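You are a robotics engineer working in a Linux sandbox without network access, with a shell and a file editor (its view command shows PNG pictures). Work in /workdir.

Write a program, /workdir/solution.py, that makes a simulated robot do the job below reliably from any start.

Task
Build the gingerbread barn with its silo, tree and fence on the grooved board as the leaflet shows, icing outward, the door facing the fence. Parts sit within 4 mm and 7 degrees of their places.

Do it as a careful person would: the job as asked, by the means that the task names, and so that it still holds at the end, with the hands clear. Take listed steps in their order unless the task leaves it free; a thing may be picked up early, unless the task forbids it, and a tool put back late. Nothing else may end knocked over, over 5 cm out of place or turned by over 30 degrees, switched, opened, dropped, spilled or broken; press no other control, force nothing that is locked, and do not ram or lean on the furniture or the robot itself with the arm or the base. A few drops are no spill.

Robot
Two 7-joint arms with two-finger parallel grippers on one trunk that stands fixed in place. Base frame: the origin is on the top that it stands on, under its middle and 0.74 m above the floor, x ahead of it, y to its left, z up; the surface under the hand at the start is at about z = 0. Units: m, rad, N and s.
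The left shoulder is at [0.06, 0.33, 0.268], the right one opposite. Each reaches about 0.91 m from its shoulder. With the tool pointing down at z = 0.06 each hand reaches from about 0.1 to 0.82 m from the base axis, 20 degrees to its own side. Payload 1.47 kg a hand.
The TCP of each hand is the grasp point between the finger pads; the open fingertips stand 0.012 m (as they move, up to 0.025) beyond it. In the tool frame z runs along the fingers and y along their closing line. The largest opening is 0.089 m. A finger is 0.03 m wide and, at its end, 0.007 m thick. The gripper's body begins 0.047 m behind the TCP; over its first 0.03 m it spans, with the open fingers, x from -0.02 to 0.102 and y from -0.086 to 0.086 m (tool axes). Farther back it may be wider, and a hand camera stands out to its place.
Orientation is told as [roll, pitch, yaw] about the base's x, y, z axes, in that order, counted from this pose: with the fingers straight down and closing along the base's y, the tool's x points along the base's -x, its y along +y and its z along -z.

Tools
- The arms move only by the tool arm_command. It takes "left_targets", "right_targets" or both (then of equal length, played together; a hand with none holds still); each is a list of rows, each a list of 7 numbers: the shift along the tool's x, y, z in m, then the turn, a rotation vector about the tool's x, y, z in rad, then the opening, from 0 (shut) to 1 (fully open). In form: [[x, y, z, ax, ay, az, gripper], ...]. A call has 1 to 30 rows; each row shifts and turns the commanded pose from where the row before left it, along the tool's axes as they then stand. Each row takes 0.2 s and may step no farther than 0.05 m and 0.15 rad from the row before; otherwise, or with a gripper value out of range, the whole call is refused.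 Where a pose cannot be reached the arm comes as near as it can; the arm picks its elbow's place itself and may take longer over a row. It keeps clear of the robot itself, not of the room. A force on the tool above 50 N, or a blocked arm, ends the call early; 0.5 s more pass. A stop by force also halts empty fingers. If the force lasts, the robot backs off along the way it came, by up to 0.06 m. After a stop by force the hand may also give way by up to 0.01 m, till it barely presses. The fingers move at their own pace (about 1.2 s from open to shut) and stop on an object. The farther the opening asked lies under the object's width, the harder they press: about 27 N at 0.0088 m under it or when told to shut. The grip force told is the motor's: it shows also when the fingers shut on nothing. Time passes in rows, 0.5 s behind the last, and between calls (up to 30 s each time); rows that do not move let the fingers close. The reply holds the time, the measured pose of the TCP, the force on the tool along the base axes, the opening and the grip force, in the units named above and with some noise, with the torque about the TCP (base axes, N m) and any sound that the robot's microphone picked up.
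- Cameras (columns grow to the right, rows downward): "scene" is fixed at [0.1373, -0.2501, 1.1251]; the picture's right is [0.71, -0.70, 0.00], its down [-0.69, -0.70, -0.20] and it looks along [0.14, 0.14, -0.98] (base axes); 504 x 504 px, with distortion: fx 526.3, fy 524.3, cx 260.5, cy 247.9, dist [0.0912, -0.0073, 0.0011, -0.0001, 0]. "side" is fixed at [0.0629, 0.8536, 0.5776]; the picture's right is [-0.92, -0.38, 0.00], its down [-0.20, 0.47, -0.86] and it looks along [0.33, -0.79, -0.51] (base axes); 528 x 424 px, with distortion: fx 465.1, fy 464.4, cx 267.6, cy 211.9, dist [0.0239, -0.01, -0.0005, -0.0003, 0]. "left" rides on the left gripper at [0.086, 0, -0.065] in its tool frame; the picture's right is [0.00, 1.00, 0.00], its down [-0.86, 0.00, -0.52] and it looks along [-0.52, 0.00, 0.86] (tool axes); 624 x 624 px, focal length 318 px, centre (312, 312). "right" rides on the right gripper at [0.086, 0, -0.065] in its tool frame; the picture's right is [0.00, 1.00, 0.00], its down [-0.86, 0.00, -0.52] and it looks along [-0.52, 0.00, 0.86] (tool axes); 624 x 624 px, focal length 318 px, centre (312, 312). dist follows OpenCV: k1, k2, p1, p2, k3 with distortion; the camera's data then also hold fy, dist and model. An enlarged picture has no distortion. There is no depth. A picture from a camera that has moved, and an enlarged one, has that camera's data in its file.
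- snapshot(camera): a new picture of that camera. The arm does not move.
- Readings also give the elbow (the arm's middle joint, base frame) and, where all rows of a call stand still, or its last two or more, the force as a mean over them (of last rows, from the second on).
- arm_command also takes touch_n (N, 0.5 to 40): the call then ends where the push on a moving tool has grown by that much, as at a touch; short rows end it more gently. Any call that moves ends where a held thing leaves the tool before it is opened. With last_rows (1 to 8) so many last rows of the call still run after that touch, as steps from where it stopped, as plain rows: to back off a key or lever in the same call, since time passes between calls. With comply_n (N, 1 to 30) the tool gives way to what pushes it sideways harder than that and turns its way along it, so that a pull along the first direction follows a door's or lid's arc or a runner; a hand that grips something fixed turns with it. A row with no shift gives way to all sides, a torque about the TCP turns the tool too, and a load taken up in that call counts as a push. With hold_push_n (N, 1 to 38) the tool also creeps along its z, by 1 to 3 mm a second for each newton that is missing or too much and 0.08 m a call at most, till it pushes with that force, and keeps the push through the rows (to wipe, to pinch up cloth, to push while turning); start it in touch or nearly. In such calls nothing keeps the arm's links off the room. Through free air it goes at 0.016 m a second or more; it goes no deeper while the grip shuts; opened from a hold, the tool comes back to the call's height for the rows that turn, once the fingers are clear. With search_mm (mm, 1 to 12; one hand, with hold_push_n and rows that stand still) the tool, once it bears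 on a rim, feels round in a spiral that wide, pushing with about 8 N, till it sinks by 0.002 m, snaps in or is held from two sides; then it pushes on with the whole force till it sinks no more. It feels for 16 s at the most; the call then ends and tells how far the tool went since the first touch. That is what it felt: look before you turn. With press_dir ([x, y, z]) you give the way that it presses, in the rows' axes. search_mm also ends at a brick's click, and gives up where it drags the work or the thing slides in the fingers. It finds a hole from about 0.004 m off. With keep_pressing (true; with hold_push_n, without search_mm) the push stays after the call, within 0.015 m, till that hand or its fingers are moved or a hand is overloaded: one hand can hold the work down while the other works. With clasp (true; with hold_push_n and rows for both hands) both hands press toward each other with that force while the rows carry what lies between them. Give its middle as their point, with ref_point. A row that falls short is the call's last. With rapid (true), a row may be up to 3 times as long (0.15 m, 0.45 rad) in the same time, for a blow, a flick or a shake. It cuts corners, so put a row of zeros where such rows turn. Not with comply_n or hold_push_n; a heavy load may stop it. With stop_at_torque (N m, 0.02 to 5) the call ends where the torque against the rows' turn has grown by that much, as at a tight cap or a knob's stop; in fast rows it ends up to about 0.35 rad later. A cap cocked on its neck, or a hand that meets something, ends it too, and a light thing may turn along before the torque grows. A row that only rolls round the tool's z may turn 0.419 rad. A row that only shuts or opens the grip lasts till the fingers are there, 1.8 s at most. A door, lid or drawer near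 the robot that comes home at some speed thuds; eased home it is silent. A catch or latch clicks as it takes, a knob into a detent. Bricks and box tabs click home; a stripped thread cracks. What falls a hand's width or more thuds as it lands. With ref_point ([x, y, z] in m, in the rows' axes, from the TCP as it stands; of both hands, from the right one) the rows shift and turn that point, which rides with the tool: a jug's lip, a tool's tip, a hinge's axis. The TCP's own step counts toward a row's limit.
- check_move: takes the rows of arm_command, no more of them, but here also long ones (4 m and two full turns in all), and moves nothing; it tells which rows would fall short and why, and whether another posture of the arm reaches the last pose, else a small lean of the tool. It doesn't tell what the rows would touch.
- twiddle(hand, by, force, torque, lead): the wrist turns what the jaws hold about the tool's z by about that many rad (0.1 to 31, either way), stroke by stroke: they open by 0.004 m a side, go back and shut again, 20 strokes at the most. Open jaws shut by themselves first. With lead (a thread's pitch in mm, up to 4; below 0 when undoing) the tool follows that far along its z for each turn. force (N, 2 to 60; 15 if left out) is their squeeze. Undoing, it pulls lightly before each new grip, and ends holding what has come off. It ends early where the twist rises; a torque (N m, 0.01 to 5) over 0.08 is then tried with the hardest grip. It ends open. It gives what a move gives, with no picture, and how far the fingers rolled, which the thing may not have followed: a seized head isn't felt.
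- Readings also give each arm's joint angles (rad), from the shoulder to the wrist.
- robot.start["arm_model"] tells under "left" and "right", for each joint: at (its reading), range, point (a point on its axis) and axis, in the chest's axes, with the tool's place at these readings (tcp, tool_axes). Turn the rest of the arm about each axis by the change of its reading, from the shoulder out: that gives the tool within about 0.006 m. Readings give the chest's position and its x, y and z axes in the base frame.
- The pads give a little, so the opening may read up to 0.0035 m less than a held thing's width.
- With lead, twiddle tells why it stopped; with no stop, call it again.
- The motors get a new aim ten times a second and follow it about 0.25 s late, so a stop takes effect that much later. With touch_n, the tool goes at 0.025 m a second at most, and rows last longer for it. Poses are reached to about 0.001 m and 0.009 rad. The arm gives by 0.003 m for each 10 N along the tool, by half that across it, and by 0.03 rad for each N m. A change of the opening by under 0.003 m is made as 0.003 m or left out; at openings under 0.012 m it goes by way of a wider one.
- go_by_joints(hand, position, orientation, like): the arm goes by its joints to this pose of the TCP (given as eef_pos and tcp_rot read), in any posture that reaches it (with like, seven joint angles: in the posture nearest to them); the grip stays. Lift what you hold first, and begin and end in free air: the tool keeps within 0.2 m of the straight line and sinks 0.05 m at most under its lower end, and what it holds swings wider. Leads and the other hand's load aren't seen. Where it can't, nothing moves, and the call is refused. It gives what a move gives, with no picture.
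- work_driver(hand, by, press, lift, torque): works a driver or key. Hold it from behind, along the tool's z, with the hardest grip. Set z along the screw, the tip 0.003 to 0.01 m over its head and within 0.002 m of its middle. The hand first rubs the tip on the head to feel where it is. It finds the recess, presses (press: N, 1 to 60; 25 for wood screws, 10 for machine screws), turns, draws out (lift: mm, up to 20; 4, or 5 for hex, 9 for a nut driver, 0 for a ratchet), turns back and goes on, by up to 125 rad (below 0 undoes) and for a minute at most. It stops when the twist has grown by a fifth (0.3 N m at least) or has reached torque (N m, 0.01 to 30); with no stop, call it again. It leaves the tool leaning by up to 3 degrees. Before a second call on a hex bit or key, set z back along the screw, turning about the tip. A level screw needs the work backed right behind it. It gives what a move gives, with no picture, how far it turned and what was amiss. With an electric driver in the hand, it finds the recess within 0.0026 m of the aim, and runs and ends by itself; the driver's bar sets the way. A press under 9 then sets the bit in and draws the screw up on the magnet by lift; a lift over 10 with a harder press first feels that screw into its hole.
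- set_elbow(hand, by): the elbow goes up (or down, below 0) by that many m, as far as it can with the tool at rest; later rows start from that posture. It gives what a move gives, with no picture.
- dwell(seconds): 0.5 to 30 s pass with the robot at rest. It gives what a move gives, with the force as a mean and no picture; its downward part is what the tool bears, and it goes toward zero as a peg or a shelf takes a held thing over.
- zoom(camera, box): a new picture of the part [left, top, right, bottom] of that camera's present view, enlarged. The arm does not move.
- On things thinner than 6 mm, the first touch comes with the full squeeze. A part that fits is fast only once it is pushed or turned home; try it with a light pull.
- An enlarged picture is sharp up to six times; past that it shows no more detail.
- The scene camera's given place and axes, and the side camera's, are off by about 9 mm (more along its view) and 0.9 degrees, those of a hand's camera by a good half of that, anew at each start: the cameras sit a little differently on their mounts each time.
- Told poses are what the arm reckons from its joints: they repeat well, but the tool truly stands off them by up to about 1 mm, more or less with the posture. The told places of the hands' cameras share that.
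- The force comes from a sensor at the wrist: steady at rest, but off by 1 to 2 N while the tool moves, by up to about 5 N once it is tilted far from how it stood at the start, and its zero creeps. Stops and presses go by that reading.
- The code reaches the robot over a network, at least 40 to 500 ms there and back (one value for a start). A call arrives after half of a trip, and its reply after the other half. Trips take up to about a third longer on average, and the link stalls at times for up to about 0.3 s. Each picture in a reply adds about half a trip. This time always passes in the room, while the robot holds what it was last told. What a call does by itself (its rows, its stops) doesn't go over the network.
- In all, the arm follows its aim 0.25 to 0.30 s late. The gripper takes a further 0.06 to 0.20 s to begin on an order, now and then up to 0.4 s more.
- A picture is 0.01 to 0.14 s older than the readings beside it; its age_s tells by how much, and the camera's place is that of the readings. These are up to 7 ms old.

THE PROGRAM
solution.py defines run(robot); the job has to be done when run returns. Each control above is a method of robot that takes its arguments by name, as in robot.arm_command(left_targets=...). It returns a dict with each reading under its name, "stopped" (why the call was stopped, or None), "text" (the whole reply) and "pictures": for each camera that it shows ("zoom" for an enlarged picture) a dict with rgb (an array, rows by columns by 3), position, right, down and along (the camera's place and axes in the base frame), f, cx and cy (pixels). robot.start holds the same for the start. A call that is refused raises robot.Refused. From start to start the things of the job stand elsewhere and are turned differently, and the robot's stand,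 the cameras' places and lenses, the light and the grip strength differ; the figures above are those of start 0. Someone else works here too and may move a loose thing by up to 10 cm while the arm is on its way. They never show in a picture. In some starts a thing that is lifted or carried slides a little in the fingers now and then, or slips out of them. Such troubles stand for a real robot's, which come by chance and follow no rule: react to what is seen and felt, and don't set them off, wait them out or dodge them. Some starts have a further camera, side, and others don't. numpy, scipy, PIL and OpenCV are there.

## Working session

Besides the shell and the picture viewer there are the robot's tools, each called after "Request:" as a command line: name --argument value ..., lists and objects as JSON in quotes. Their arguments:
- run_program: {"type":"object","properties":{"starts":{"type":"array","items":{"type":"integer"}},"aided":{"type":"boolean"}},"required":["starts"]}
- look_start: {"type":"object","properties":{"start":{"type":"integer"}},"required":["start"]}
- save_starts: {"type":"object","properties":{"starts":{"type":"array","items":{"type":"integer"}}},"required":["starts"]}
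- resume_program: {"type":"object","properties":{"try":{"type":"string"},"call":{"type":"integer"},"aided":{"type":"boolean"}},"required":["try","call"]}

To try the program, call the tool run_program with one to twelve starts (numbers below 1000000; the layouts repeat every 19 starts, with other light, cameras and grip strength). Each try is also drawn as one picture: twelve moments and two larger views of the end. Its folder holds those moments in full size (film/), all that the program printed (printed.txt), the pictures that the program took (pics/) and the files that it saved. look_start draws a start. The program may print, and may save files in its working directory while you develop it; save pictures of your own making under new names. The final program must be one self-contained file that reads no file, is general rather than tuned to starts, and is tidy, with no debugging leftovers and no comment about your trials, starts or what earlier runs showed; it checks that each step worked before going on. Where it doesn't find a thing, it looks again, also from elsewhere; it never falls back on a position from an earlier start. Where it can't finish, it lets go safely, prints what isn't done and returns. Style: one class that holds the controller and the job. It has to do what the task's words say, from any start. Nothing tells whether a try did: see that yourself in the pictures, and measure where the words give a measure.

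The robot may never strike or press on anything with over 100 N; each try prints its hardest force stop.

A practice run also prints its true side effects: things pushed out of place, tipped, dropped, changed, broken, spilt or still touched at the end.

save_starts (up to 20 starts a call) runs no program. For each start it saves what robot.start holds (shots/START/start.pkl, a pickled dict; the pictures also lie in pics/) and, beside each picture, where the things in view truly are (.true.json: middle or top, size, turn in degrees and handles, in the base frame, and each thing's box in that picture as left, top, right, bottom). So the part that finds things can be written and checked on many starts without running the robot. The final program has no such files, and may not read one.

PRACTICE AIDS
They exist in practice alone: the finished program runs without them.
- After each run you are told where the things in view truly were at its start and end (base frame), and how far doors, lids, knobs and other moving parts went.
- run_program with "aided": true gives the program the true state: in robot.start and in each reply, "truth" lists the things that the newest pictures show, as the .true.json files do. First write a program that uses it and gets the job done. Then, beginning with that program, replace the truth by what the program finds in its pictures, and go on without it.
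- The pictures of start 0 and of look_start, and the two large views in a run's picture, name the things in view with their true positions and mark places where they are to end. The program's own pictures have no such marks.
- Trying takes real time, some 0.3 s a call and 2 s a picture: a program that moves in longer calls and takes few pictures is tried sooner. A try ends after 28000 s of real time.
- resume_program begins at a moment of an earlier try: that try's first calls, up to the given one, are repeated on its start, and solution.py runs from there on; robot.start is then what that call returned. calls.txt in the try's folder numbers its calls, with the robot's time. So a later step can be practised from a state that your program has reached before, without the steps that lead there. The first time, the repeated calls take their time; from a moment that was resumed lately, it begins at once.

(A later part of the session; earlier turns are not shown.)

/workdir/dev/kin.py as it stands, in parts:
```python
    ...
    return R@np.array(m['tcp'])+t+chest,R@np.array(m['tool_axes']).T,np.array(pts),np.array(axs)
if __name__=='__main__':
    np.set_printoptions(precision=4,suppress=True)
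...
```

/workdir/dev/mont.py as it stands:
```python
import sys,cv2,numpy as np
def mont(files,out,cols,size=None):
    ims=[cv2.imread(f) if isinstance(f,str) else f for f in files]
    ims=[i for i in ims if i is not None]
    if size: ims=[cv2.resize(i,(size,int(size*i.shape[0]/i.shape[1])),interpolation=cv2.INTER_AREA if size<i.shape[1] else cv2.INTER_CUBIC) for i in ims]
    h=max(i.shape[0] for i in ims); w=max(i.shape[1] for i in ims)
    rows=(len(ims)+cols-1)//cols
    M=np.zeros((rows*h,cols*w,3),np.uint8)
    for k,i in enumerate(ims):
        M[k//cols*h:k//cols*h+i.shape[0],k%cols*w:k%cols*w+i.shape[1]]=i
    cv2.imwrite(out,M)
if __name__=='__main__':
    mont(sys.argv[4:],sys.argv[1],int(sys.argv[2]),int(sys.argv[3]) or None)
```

```bash
cd /workdir; cat > dev/base.py <<'E'
import numpy as np, cv2, pickle, time
from scipy.spatial.transform import Rotation as Rot
np.set_printoptions(precision=4,suppress=True,linewidth=200)
DOWN=np.diag([-1.,1,-1])
SH={'left':np.array([.06,.33]),'right':np.array([.06,-.33])}
def T(p=(0,0,0),R=np.eye(3)):
    M=np.eye(4);M[:3,:3]=R;M[:3,3]=p;return M
def Rz(a): return Rot.from_rotvec([0,0,a]).as_matrix()
def tool(p,yaw=0,pitch=0): return T(p,Rot.from_euler('xyz',[0,pitch,yaw]).as_matrix()@DOWN)
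def wrap(a): return (a+np.pi)%(2*np.pi)-np.pi
def heading(M): return np.arctan2(-M[0,1],M[1,1])
CAMP=np.array([0.086,0,-0.065])
def proj(pic,P):
    d=np.atleast_2d(P)-pic['position']; z=d@pic['along']
    return np.c_[pic['cx']+pic['f']*(d@pic['right'])/z,pic['cy']+pic['f']*(d@pic['down'])/z]
class B:
    def __init__(s,robot):
        s.r=robot; s.last=robot.start; s.n=0
        s.cmd={h:s.pose(h) for h in SH}
        s.g={h:1. for h in SH}
    def pose(s,h): return T(s.last[h+'_eef_pos'],Rot.from_euler('xyz',s.last[h+'_tcp_rot']).as_matrix()@DOWN)
    def az(s,h,p): d=p[:2]-SH[h]; return np.arctan2(d[1],d[0])
    def phi(s,h):
        M=s.cmd[h]; g=np.pi+s.last[h+'_joint angles'][6]*(1 if h=='left' else -1)
        return g+wrap(heading(M)-s.az(h,M[:3,3])-g)
    def route(s,h,A,B_,ph):
        pb=(heading(B_)-s.az(h,B_[:3,3]))%(2*np.pi)
        pb=min([x for x in(pb-2*np.pi,pb,pb+2*np.pi) if -0.3<x<2*np.pi+0.3],key=lambda x:abs(x-ph))
        ya=ph+s.az(h,A[:3,3]);yb=pb+s.az(h,B_[:3,3])
        ta=Rz(-ya)@A[:3,:3];tb=Rz(-yb)@B_[:3,:3];rv=Rot.from_matrix(ta.T@tb).as_rotvec()
        rmin=min(0.27,np.linalg.norm(A[:2,3]-SH[h]),np.linalg.norm(B_[:2,3]-SH[h]))
        out=[]
        for t in np.linspace(0,1,7)[1:]:
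            p=A[:3,3]*(1-t)+B_[:3,3]*t;d=p[:2]-SH[h];r=np.linalg.norm(d)
            if r<rmin:p[:2]=SH[h]+d/r*rmin
            out.append(T(p,Rz(ya+(yb-ya)*t)@ta@Rot.from_rotvec(rv*t).as_matrix()))
        return out
    def rows(s,h,poses,g,step=0.04,ang=0.14):
        A=s.cmd[h];out=[]
        for M in poses:
            rv=Rot.from_matrix(A[:3,:3].T@M[:3,:3]).as_rotvec();d=M[:3,3]-A[:3,3]
            n=max(1,int(np.ceil(max(np.linalg.norm(d)/step,np.linalg.norm(rv)/ang))));R=A[:3,:3]
            for i in range(n):
                out.append([float(v) for v in(*(R.T@d/n),*(rv/n),g)]);R=R@Rot.from_rotvec(rv/n).as_matrix()
            A=M
        return out
    def play(s,h,poses,g=None,step=0.04,settle=1,**kw):
        if g is not None:s.g[h]=g
        rows=s.rows(h,poses,s.g[h],step)+[[0,0,0,0,0,0,s.g[h]]]*settle
        for i in range(0,len(rows),30):
            s.last=s.r.arm_command(**{h+'_targets':rows[i:i+30]},**kw)
            if s.last['stopped']: print('stopped',s.last['stopped']); break
        M=s.pose(h);e=np.linalg.norm(M[:3,3]-poses[-1][:3,3]);ea=Rot.from_matrix(M[:3,:3].T@poses[-1][:3,:3]).magnitude()
        bad=s.last['stopped'] or e>0.002 or ea>0.02
        s.cmd[h]=M if bad else poses[-1]
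        if bad: print(h,'off by',e,ea,[l for l in s.last['text'].split('\n') if not l.startswith(('left_','right_','chest','t:'))])
        return not bad
    def go(s,h,M,g=None):
        ps=s.route(h,s.cmd[h],M,s.phi(h))
        r=s.r.check_move(**{h+'_targets':s.rows(h,ps,s.g[h],9,9)})
        if 'every row' not in r['text']: print('no way',r['text']); return False
        return s.play(h,ps,g)
    def save(s,name,r,cam):
        pic=dict(r['pictures'][cam]);pic['read']={k:v for k,v in s.last.items() if k not in('pictures','text')}
        cv2.imwrite(name+'.png',pic['rgb'][...,::-1]); pickle.dump(pic,open(name+'.pkl','wb'))
    def snap(s,cam,name):
        r=s.r.snapshot(camera=cam); s.save(name,r,cam); return r
    def zoom(s,cam,box,name):
        r=s.r.zoom(camera=cam,box=[int(b) for b in box]); s.save(name,r,'zoom'); return r
    def shoot(s,h,target,size,name):
        M=s.pose(h);R=M[:3,:3];c=M[:3,3]+R@CAMP
        pic=dict(position=c,right=R[:,1],down=R@np.array([-.8557,0,-.5176]),along=R@np.array([-.5176,0,.8557]),f=317.8,cx=312,cy=312)
        u,v=proj(pic,np.array(target))[0]; w=min(312,max(52,317.8*size/((target-c)@pic['along'])/2))
        u=np.clip(u,w,624-w);v=np.clip(v,w,624-w)
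        return s.zoom(h,[u-w,v-w,u+w,v+w],name)
    def view(s,h,target,dist,az,el,size,name,pitch=None):
        target=np.array(target,float);az=np.radians(az);el=np.radians(el)
        c=target-dist*np.array([np.cos(az)*np.cos(el),np.sin(az)*np.cos(el),-np.sin(el)])
        if pitch is None: pitch=np.clip(np.degrees(el)-75,-50,10)
        M=tool(c,az,np.radians(pitch));M[:3,3]-=M[:3,:3]@CAMP
        if s.go(h,M): return s.shoot(h,target,size,name)
        print('skipped',name)
E
cat dev/base.py > solution.py; cat >> solution.py <<'E'
def run(robot):
    b=B(robot); v=b.view
    b.go('right',tool([0.25,-0.45,0.35],-0.9))
    c=[0.315,0.054,0.01]
    for i,(az,el,d) in enumerate([(0,88,.33),(90,80,.33),(180,80,.33),(270,80,.33),(-60,45,.35),(0,45,.35),(90,45,.35),(30,70,.3)]):
        v('left',c,d,az,el,0.30,f'boardL{i}')
    c=[0.377,0.279,0.055]
    v('left',c,0.3,40,45,0.16,'dg0');v('left',c,0.3,86,50,0.16,'dg1');v('left',c,0.28,176,70,0.16,'dg2');v('left',c,0.3,-50,45,0.16,'dg3')
    c=[0.325,0.282,0.04]
    v('left',c,0.33,86,88,0.2,'rackL0');v('left',c,0.36,-94,40,0.2,'rackL1');v('left',c,0.36,50,40,0.2,'rackL2');v('left',c,0.36,-50,40,0.2,'rackL3');v('left',c,0.33,176,70,0.2,'rackL4')
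    c=[0.274,0.286,0.025]
    v('left',c,0.3,50,40,0.1,'fence0');v('left',c,0.3,-50,40,0.1,'fence1');
    c=[0.353,0.419,0.02]
    v('left',c,0.3,80,88,0.15,'stick0');v('left',c,0.3,-100,35,0.15,'stick1');v('left',c,0.3,170,65,0.15,'stick2');v('left',c,0.3,40,50,0.15,'stick3')
    b.go('left',tool([0.25,0.5,0.35],1.5))
    c=[0.315,0.054,0.01]
    for i,(az,el,d) in enumerate([(0,88,.33),(90,80,.33),(180,80,.33),(270,80,.33),(60,45,.35),(0,45,.35),(-90,45,.35),(-30,70,.3)]):
        v('right',c,d,az,el,0.30,f'boardR{i}')
    c=[0.317,-0.193,0.055]
    v('right',c,0.35,-20,40,0.16,'wg0');v('right',c,0.35,-60,40,0.16,'wg1');v('right',c,0.3,174,65,0.16,'wg2')
    c=[0.214,-0.181,0.044]
    v('right',c,0.3,-40,45,0.11,'tree0');v('right',c,0.3,-96,45,0.11,'tree1');v('right',c,0.3,174,75,0.11,'tree2')
    c=[0.439,-0.202,0.043]
    v('right',c,0.3,50,35,0.12,'silo0');v('right',c,0.3,-90,88,0.08,'silo1');v('right',c,0.3,-70,40,0.12,'silo2')
    c=[0.434,-0.113,0.015]
    v('right',c,0.38,-80,22,0.07,'dome0');v('right',c,0.3,-90,88,0.07,'dome1');v('right',c,0.35,-30,35,0.07,'dome2')
    c=[0.378,-0.464,0.012]
    v('right',c,0.3,-71,88,0.15,'roof0');v('right',c,0.35,-71,28,0.15,'roof1');v('right',c,0.35,-110,40,0.15,'roof2');v('right',c,0.3,-161,70,0.15,'roof3')
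    # the gripper
    b.go('right',tool([0.33,-0.25,0.3],np.pi/2,-0.9))
    for yaw in (np.pi/2,np.pi,1.5*np.pi):
        b.go('left',tool([0.33,0.15,0.3],yaw))
        for g in (1,0.45,0.08):
            b.play('left',[b.cmd['left']],g,settle=5)
            b.shoot('right',np.array([0.33,0.15,0.38]),0.3,f'grip{int(np.degrees(yaw))}_{g}')
            if yaw==np.pi: b.snap('left',f'own_{g}')
E
```

```text
(no output)
```

Request:
run_program --starts '[0]'

```text
start 0: the program ran to its end; ended at 235 s after 173 calls; force stops 0; side effects: none; picture: runs/006_start0/film.png
truly, at the start (base frame, m): grooved cake board middle [0.315, 0.054, 0.01], turned -83.0 degrees; door gable middle [0.377, 0.279, 0.055], turned -94.0 degrees; window gable middle [0.317, -0.193, 0.055], turned -96.0 degrees; gingerbread wall middle [0.325, 0.282, 0.034], turned -94.0 degrees; gingerbread roof middle [0.103, 0.193, 0.012], turned -34.0 degrees; gingerbread wall middle [0.265, -0.187, 0.034], turned -96.0 degrees; gingerbread roof middle [0.378, -0.464, 0.012], turned -71.0 degrees; peppermint stick middle [0.353, 0.419, 0.02], turned 170.0 degrees; gingerbread silo middle [0.439, -0.202, 0.043], turned -44.0 degrees; candy dome middle [0.434, -0.113, 0.015], turned -171.0 degrees; gingerbread tree middle [0.214, -0.181, 0.044], turned -96.0 degrees; gingerbread fence middle [0.274, 0.286, 0.025], turned -94.0 degrees; gingerbread leaflet middle [0.614, 0.113, 0.133], turned -96.0 degrees; biscuit rest middle [0.265, -0.187, 0.009], turned -96.0 degrees; biscuit rest middle [0.325, 0.282, 0.009], turned -94.0 degrees; mixing bowl middle [0.585, -0.45, 0.058], turned -90.0 degrees
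truly, at the end (base frame, m): grooved cake board middle [0.315, 0.054, 0.01], turned -83.0 degrees; door gable middle [0.377, 0.279, 0.055], turned -94.0 degrees; window gable middle [0.317, -0.193, 0.055], turned -96.0 degrees; gingerbread wall middle [0.325, 0.282, 0.034], turned -94.0 degrees; gingerbread roof middle [0.103, 0.193, 0.012], turned -34.0 degrees; gingerbread wall middle [0.265, -0.187, 0.034], turned -96.0 degrees; gingerbread roof middle [0.378, -0.464, 0.012], turned -71.0 degrees; peppermint stick middle [0.353, 0.419, 0.02], turned 170.0 degrees; gingerbread silo middle [0.439, -0.202, 0.043], turned -44.0 degrees; candy dome middle [0.434, -0.113, 0.015], turned -171.0 degrees; gingerbread tree middle [0.214, -0.181, 0.044], turned -96.0 degrees; gingerbread fence middle [0.274, 0.286, 0.025], turned -94.0 degrees; biscuit rest middle [0.265, -0.187, 0.009], turned -96.0 degrees; biscuit rest middle [0.325, 0.282, 0.009], turned -94.0 degrees; gingerbread leaflet middle [0.614, 0.113, 0.133], turned -96.0 degrees; candy rest middle [0.353, 0.419, 0.01], turned -100.0 degrees
no way left hand would fall short: row 6 (row 6: the arm would meet the robot's body; short by 0.021 m and 0.506 rad; no clear posture reaches the last pose from here; it does with the tool turned by [-0.14, 0.157, -0.157] rad about the base axes)
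skipped fence1
no way right hand would fall short: row 6 (row 6: the arm is stretched; short by 0.015 m and 0.105 rad; no clear posture reaches the last pose from here; it does with the tool turned by [0.524, 0.0, 0.0] rad about the base axes)
skipped boardR6
right off by 0.0020102645352312407 0.009166524618364036 ["right joints allow a turn about the tool's z of: [4.538, -2.618]"]
skipped silo1
no way right hand would fall short: row 6 (row 6: the arm is stretched; short by 0.013 m and 0.017 rad; no clear posture reaches the last pose from here; it does with the tool turned by [0.524, 0.087, 0.0] rad about the base axes)
skipped dome0
```

```bash
cd /workdir/runs/006_start0; python3 -c "
import cv2
import sys; sys.path.insert(0,'/workdir/dev')
from mont import mont
ims=[cv2.imread(f'{f}.png')[::-1,::-1] for f in ['rackL1','rackL2','fence0','stick1','stick3','tree1','silo0','dome2','roof0','roof1','dg2','wg0']]
mont(ims,'/tmp/m1.png',4,480)
ims=[cv2.imread(f'{f}.png')[::-1,::-1] for f in ['grip90_1','grip90_0.08','grip180_1','grip180_0.08','grip270_0.45','own_0.08']]
mont(ims,'/tmp/m2.png',3,520)
"
```

```text
(no output)
```

View /tmp/m1.png

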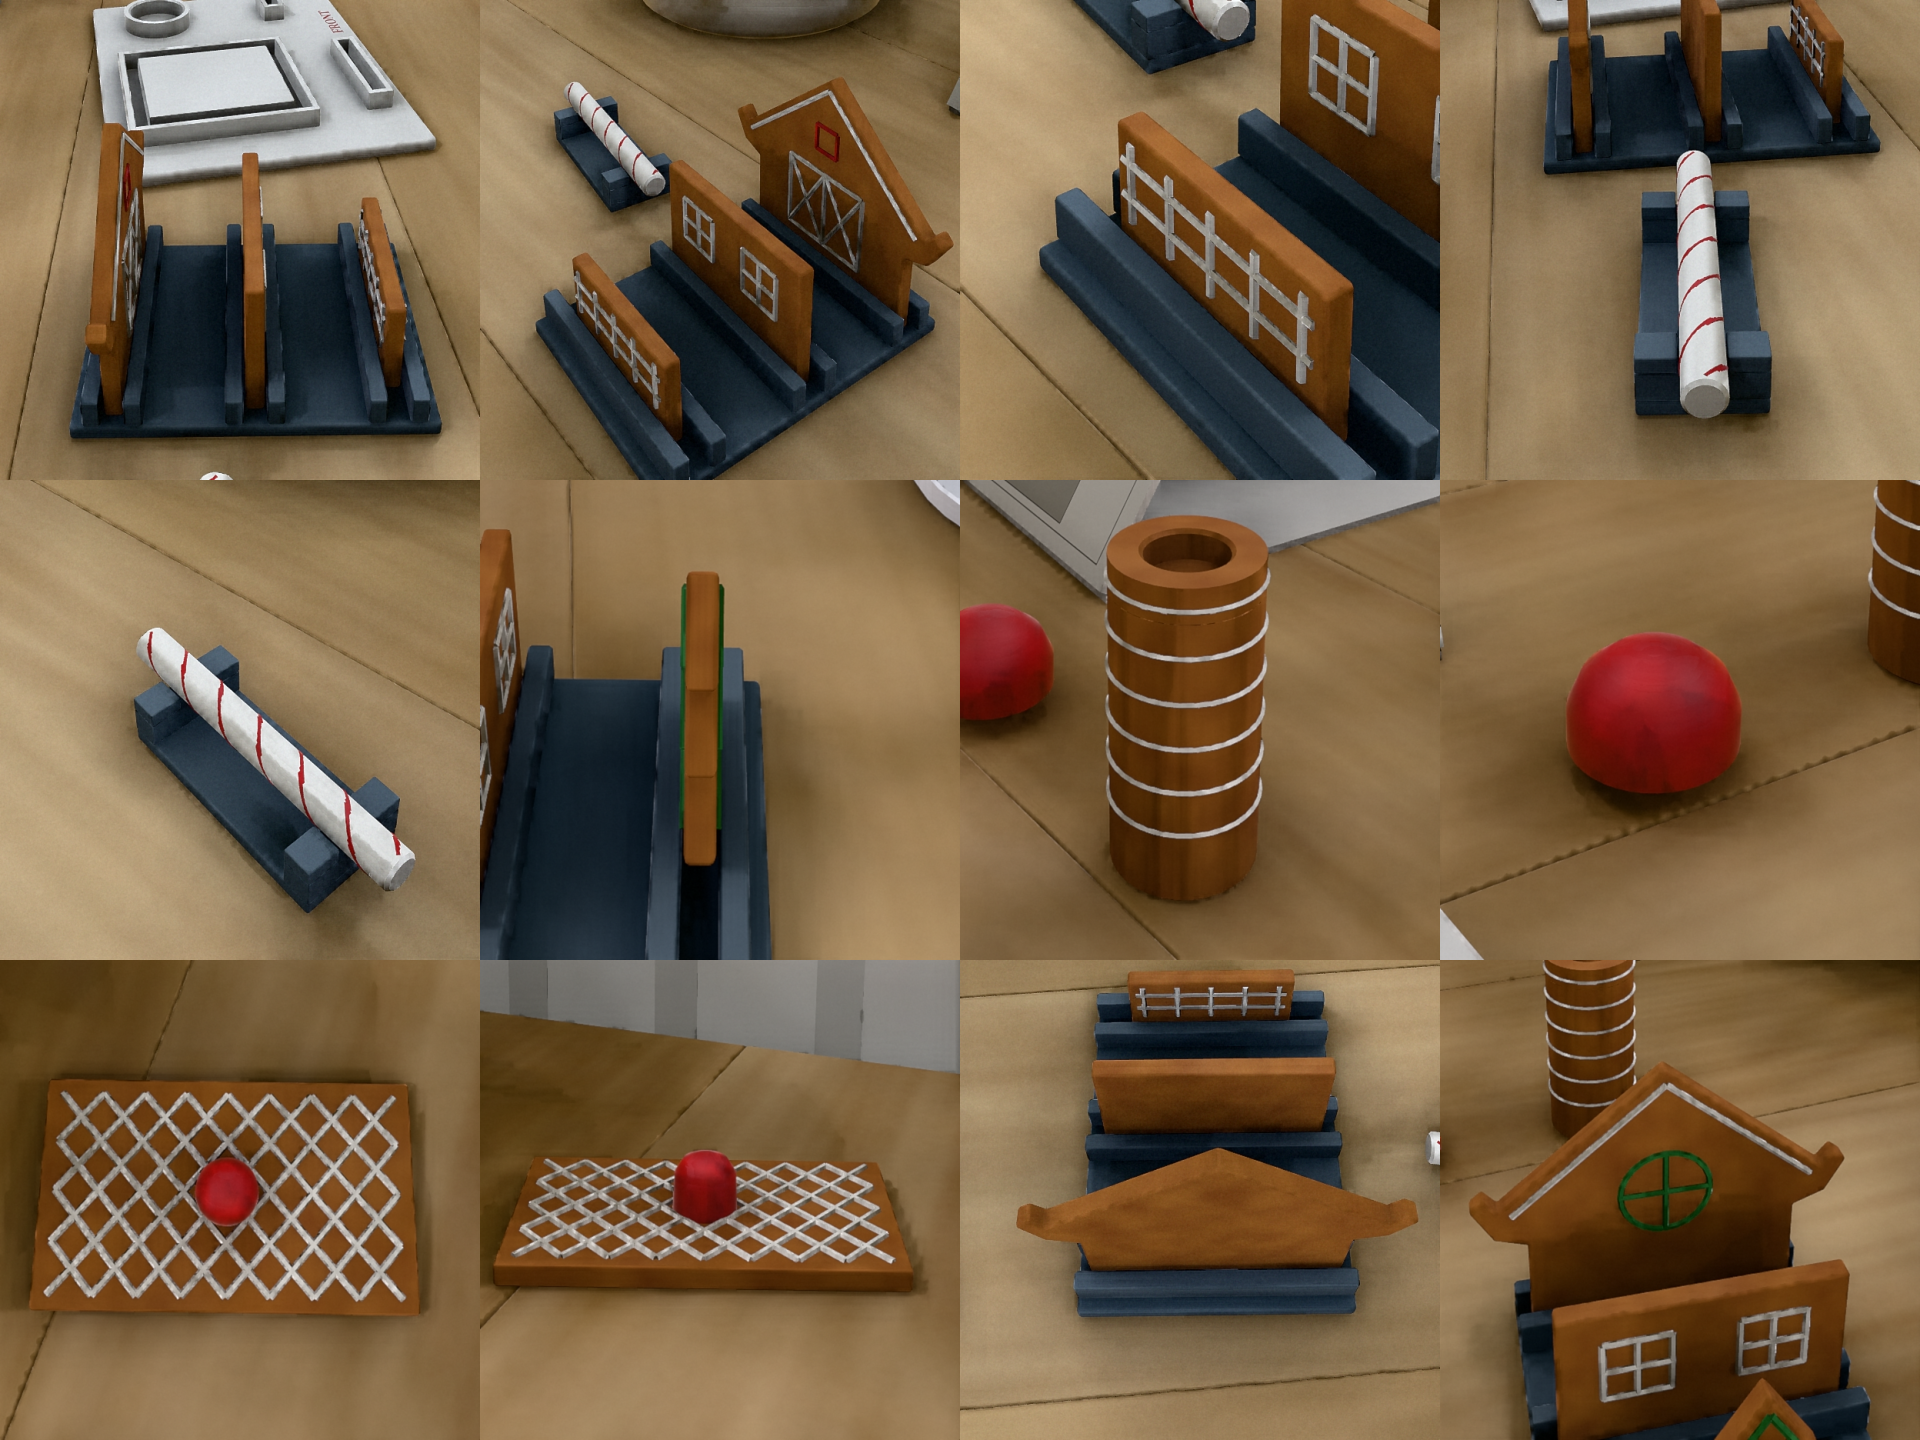

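View /tmp/m2.png

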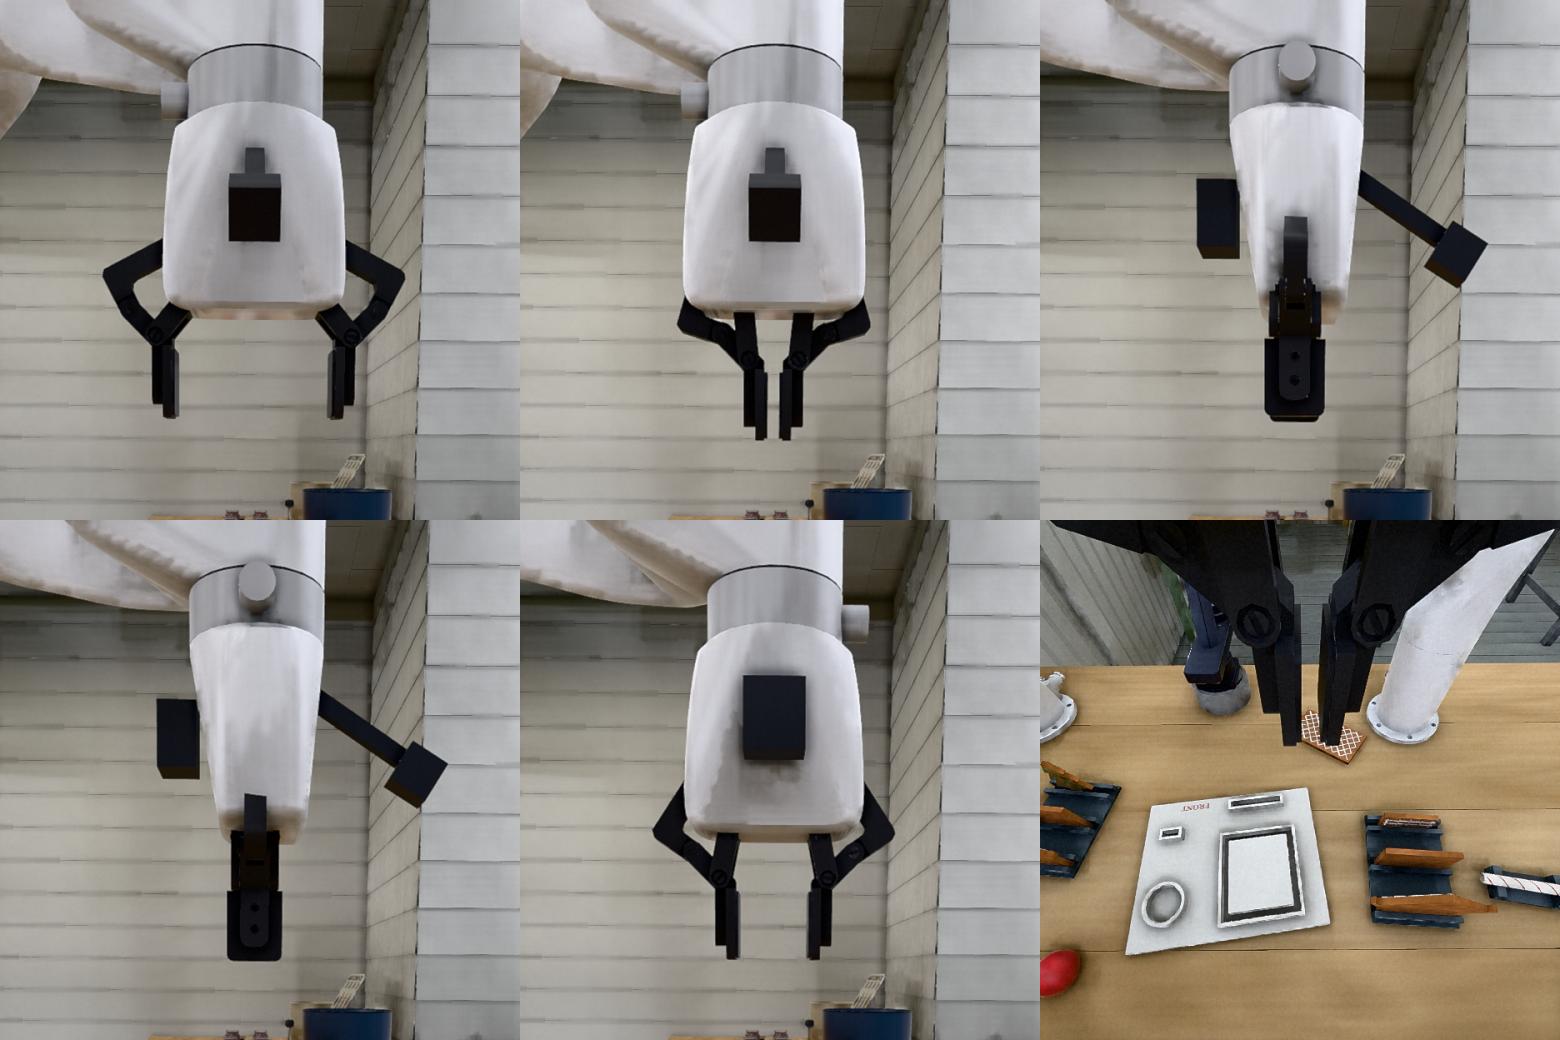

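```bash
cd /workdir; cat > dev/rect.py <<'E'
import numpy as np,cv2,pickle,sys
sys.path.insert(0,'/workdir/dev')
from base import *
def load(n,d='/workdir/runs/006_start0'): return pickle.load(open(f'{d}/{n}.pkl','rb'))
def rectify(pic,o,ex,ey,xr,yr,s,grid=10):
    """s px per mm"""
    xs=np.arange(xr[0]*s,xr[1]*s)/s;ys=np.arange(yr[1]*s,yr[0]*s,-1)/s
    X,Y=np.meshgrid(xs,ys);P=np.array(o)+(X[...,None]*np.array(ex)+Y[...,None]*np.array(ey))/1000
    uv=proj(pic,P.reshape(-1,3)).reshape(*X.shape,2).astype('f4')-0.5
    im=cv2.remap(np.ascontiguousarray(pic['rgb'][...,::-1]),uv[...,0],uv[...,1],cv2.INTER_CUBIC)
    if grid:
        ov=im.copy()
        for x in range(int(np.ceil(xr[0]/grid))*grid,xr[1],grid):
            u=int((x-xr[0])*s);cv2.line(ov,(u,0),(u,im.shape[0]),(255,255,0),1);cv2.putText(im,str(x),(u+1,12),0,.35,(255,0,0),1)
        for y in range(int(np.ceil(yr[0]/grid))*grid,yr[1],grid):
            v=int((yr[1]-y)*s);cv2.line(ov,(0,v),(im.shape[1],v),(255,255,0),1);cv2.putText(im,str(y),(0,v-1),0,.35,(255,0,0),1)
        im=cv2.addWeighted(im,.75,ov,.25,0)
    return im
if __name__=='__main__':
    R=Rz(np.radians(-83))
    cv2.imwrite('/tmp/m1.png',rectify(load('boardL0'),[.315,.054,.02],R[:,0],R[:,1],(-125,125),(-105,105),5))
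E
python3 dev/rect.py
```

```text
(no output)
```

View /tmp/m1.png

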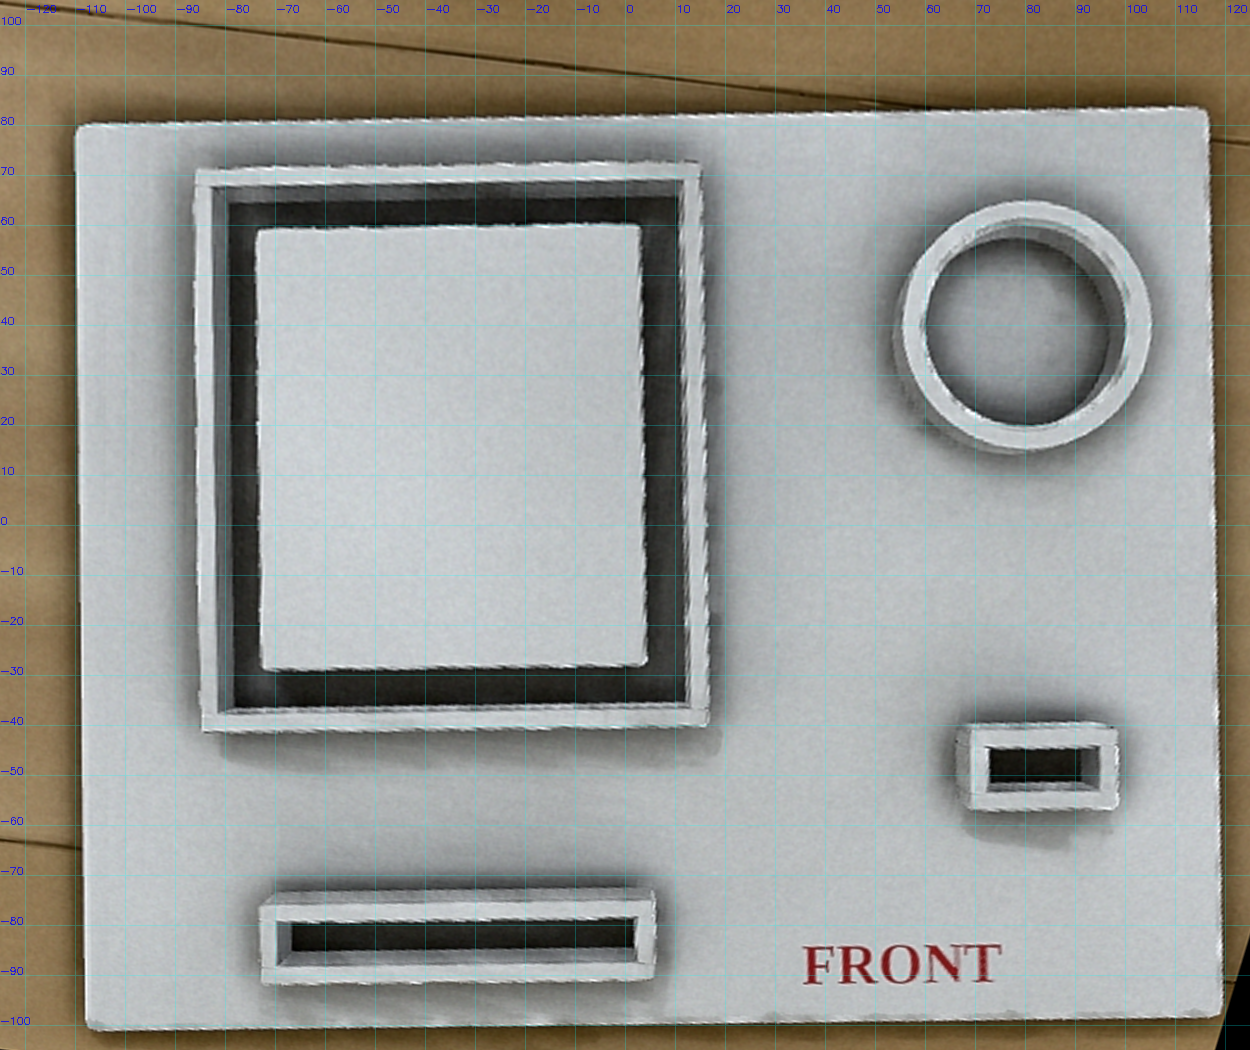

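```bash
cd /workdir; cat > dev/chroma.py <<'E'
import numpy as np,cv2,pickle,sys
from mont import mont
out=[]
for s in range(19):
    d=pickle.load(open(f'/workdir/shots/{s}/start.pkl','rb'))
    row=[]
    for cam in('left','right','scene'):
        im=cv2.GaussianBlur(d['pictures'][cam]['rgb'].astype('f4'),(0,0),1.0)
        L=np.log(im+8);a=L[...,0]-L[...,1];b=L[...,1]-L[...,2]
        m=(a>0.05)&(a<0.4)&(b>0.2)&(b<0.8)&(im[...,0]>70)
        row.append((np.round(np.median(a[m]),2),np.round(np.median(b[m]),2),int(np.median(im[...,0][m]))))
        if cam=='right' and s<12:
            H=np.zeros((300,400,3),'f8');N=np.zeros((300,400))
            u=np.clip(((a+0.5)*160).astype(int),0,399);v=np.clip(((1.7-b)*130).astype(int),0,299)
            np.add.at(H,(v,u),im);np.add.at(N,(v,u),1)
            I=np.where(N[...,None]>=3,H/np.maximum(N,1)[...,None],255)[...,::-1].astype('u1').copy()
            for x in(0,.5,1,1.5):cv2.line(I,(int((x+.5)*160),0),(int((x+.5)*160),299),(200,200,200));cv2.line(I,(0,int((1.7-x)*130)),(399,int((1.7-x)*130)),(200,200,200))
            out.append(I)
    print(s,[tuple(float(x) for x in r) for r in row])
mont(out,'/tmp/m1.png',4)
E
cd dev; python3 chroma.py
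```

```text
0 [(0.18000000715255737, 0.3400000035762787, 153.0), (0.20999999344348907, 0.3700000047683716, 148.0), (0.1899999976158142, 0.3400000035762787, 182.0)]
1 [(0.18000000715255737, 0.3199999928474426, 153.0), (0.18000000715255737, 0.33000001311302185, 239.0), (0.11999999731779099, 0.3400000035762787, 168.0)]
2 [(0.15000000596046448, 0.3499999940395355, 157.0), (0.2199999988079071, 0.4000000059604645, 165.0), (0.20000000298023224, 0.38999998569488525, 162.0)]
3 [(0.14000000059604645, 0.28999999165534973, 162.0), (0.18000000715255737, 0.33000001311302185, 159.0), (0.17000000178813934, 0.30000001192092896, 156.0)]
4 [(0.18000000715255737, 0.30000001192092896, 176.0), (0.20999999344348907, 0.3499999940395355, 150.0), (0.20999999344348907, 0.33000001311302185, 158.0)]
5 [(0.18000000715255737, 0.3400000035762787, 144.0), (0.18000000715255737, 0.36000001430511475, 166.0), (0.1899999976158142, 0.3400000035762787, 176.0)]
6 [(0.20999999344348907, 0.3499999940395355, 174.0), (0.2199999988079071, 0.3799999952316284, 161.0), (0.2199999988079071, 0.3499999940395355, 143.0)]
7 [(0.1899999976158142, 0.3199999928474426, 163.0), (0.18000000715255737, 0.3400000035762787, 163.0), (0.14000000059604645, 0.28999999165534973, 149.0)]
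8 [(0.14000000059604645, 0.2800000011920929, 180.0), (0.18000000715255737, 0.3499999940395355, 176.0), (0.1599999964237213, 0.2800000011920929, 166.0)]
9 [(0.20999999344348907, 0.36000001430511475, 168.0), (0.1599999964237213, 0.3400000035762787, 154.0), (0.18000000715255737, 0.3400000035762787, 164.0)]
10 [(0.2199999988079071, 0.3499999940395355, 182.0), (0.17000000178813934, 0.36000001430511475, 159.0), (0.20000000298023224, 0.33000001311302185, 161.0)]
11 [(0.1599999964237213, 0.30000001192092896, 157.0), (0.18000000715255737, 0.36000001430511475, 142.0), (0.17000000178813934, 0.3499999940395355, 136.0)]
12 [(0.15000000596046448, 0.25999999046325684, 171.0), (0.11999999731779099, 0.27000001072883606, 181.0), (0.14000000059604645, 0.28999999165534973, 169.0)]
13 [(0.17000000178813934, 0.33000001311302185, 172.0), (0.20999999344348907, 0.38999998569488525, 147.0), (0.1599999964237213, 0.3799999952316284, 150.0)]
14 [(0.1899999976158142, 0.3100000023841858, 206.0), (0.20999999344348907, 0.3799999952316284, 166.0), (0.15000000596046448, 0.3100000023841858, 155.0)]
15 [(0.17000000178813934, 0.3100000023841858, 158.0), (0.1899999976158142, 0.36000001430511475, 159.0), (0.20999999344348907, 0.3499999940395355, 180.0)]
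16 [(0.2199999988079071, 0.3499999940395355, 164.0), (0.17000000178813934, 0.36000001430511475, 140.0), (0.17000000178813934, 0.3499999940395355, 144.0)]
17 [(0.1899999976158142, 0.3400000035762787, 148.0), (0.20000000298023224, 0.38999998569488525, 152.0), (0.1899999976158142, 0.36000001430511475, 153.0)]
18 [(0.1899999976158142, 0.3100000023841858, 167.0), (0.17000000178813934, 0.3199999928474426, 156.0), (0.18000000715255737, 0.3100000023841858, 159.0)]
```

View /tmp/m1.png

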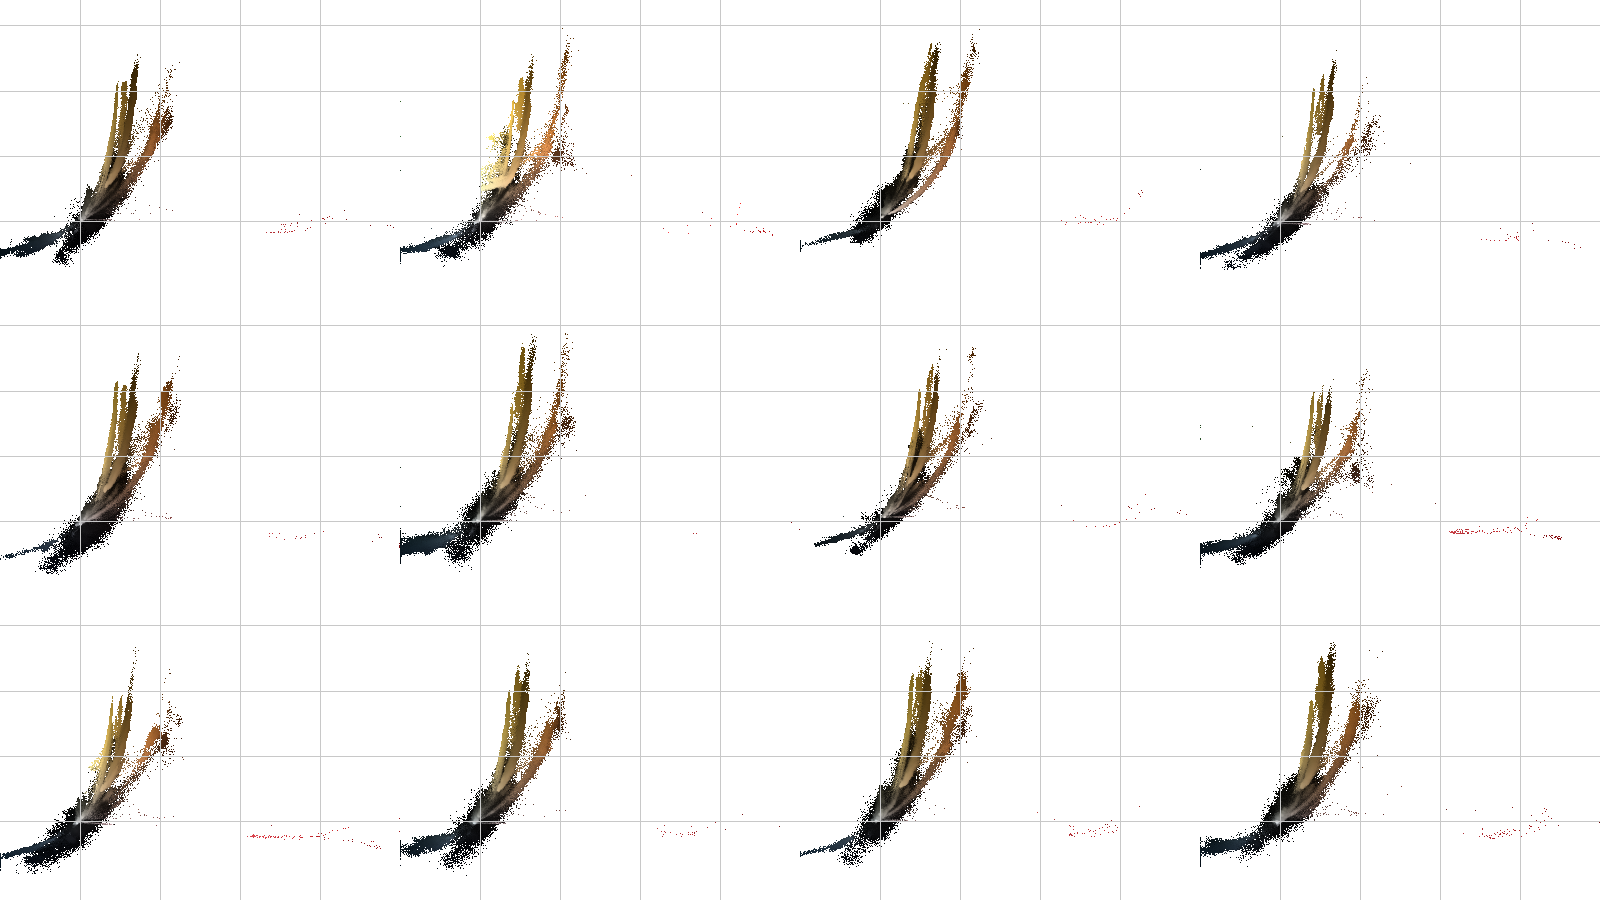

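```bash
cd /workdir; python3 dev/mont.py /tmp/m1.png 4 400 shots/1/pics/000_right.png shots/1/pics/000_left.png shots/14/pics/000_left.png shots/11/pics/000_left.png shots/2/pics/000_right.png shots/2/pics/000_left.png shots/12/pics/000_right.png shots/13/pics/000_left.png
```

```text
(no output)
```

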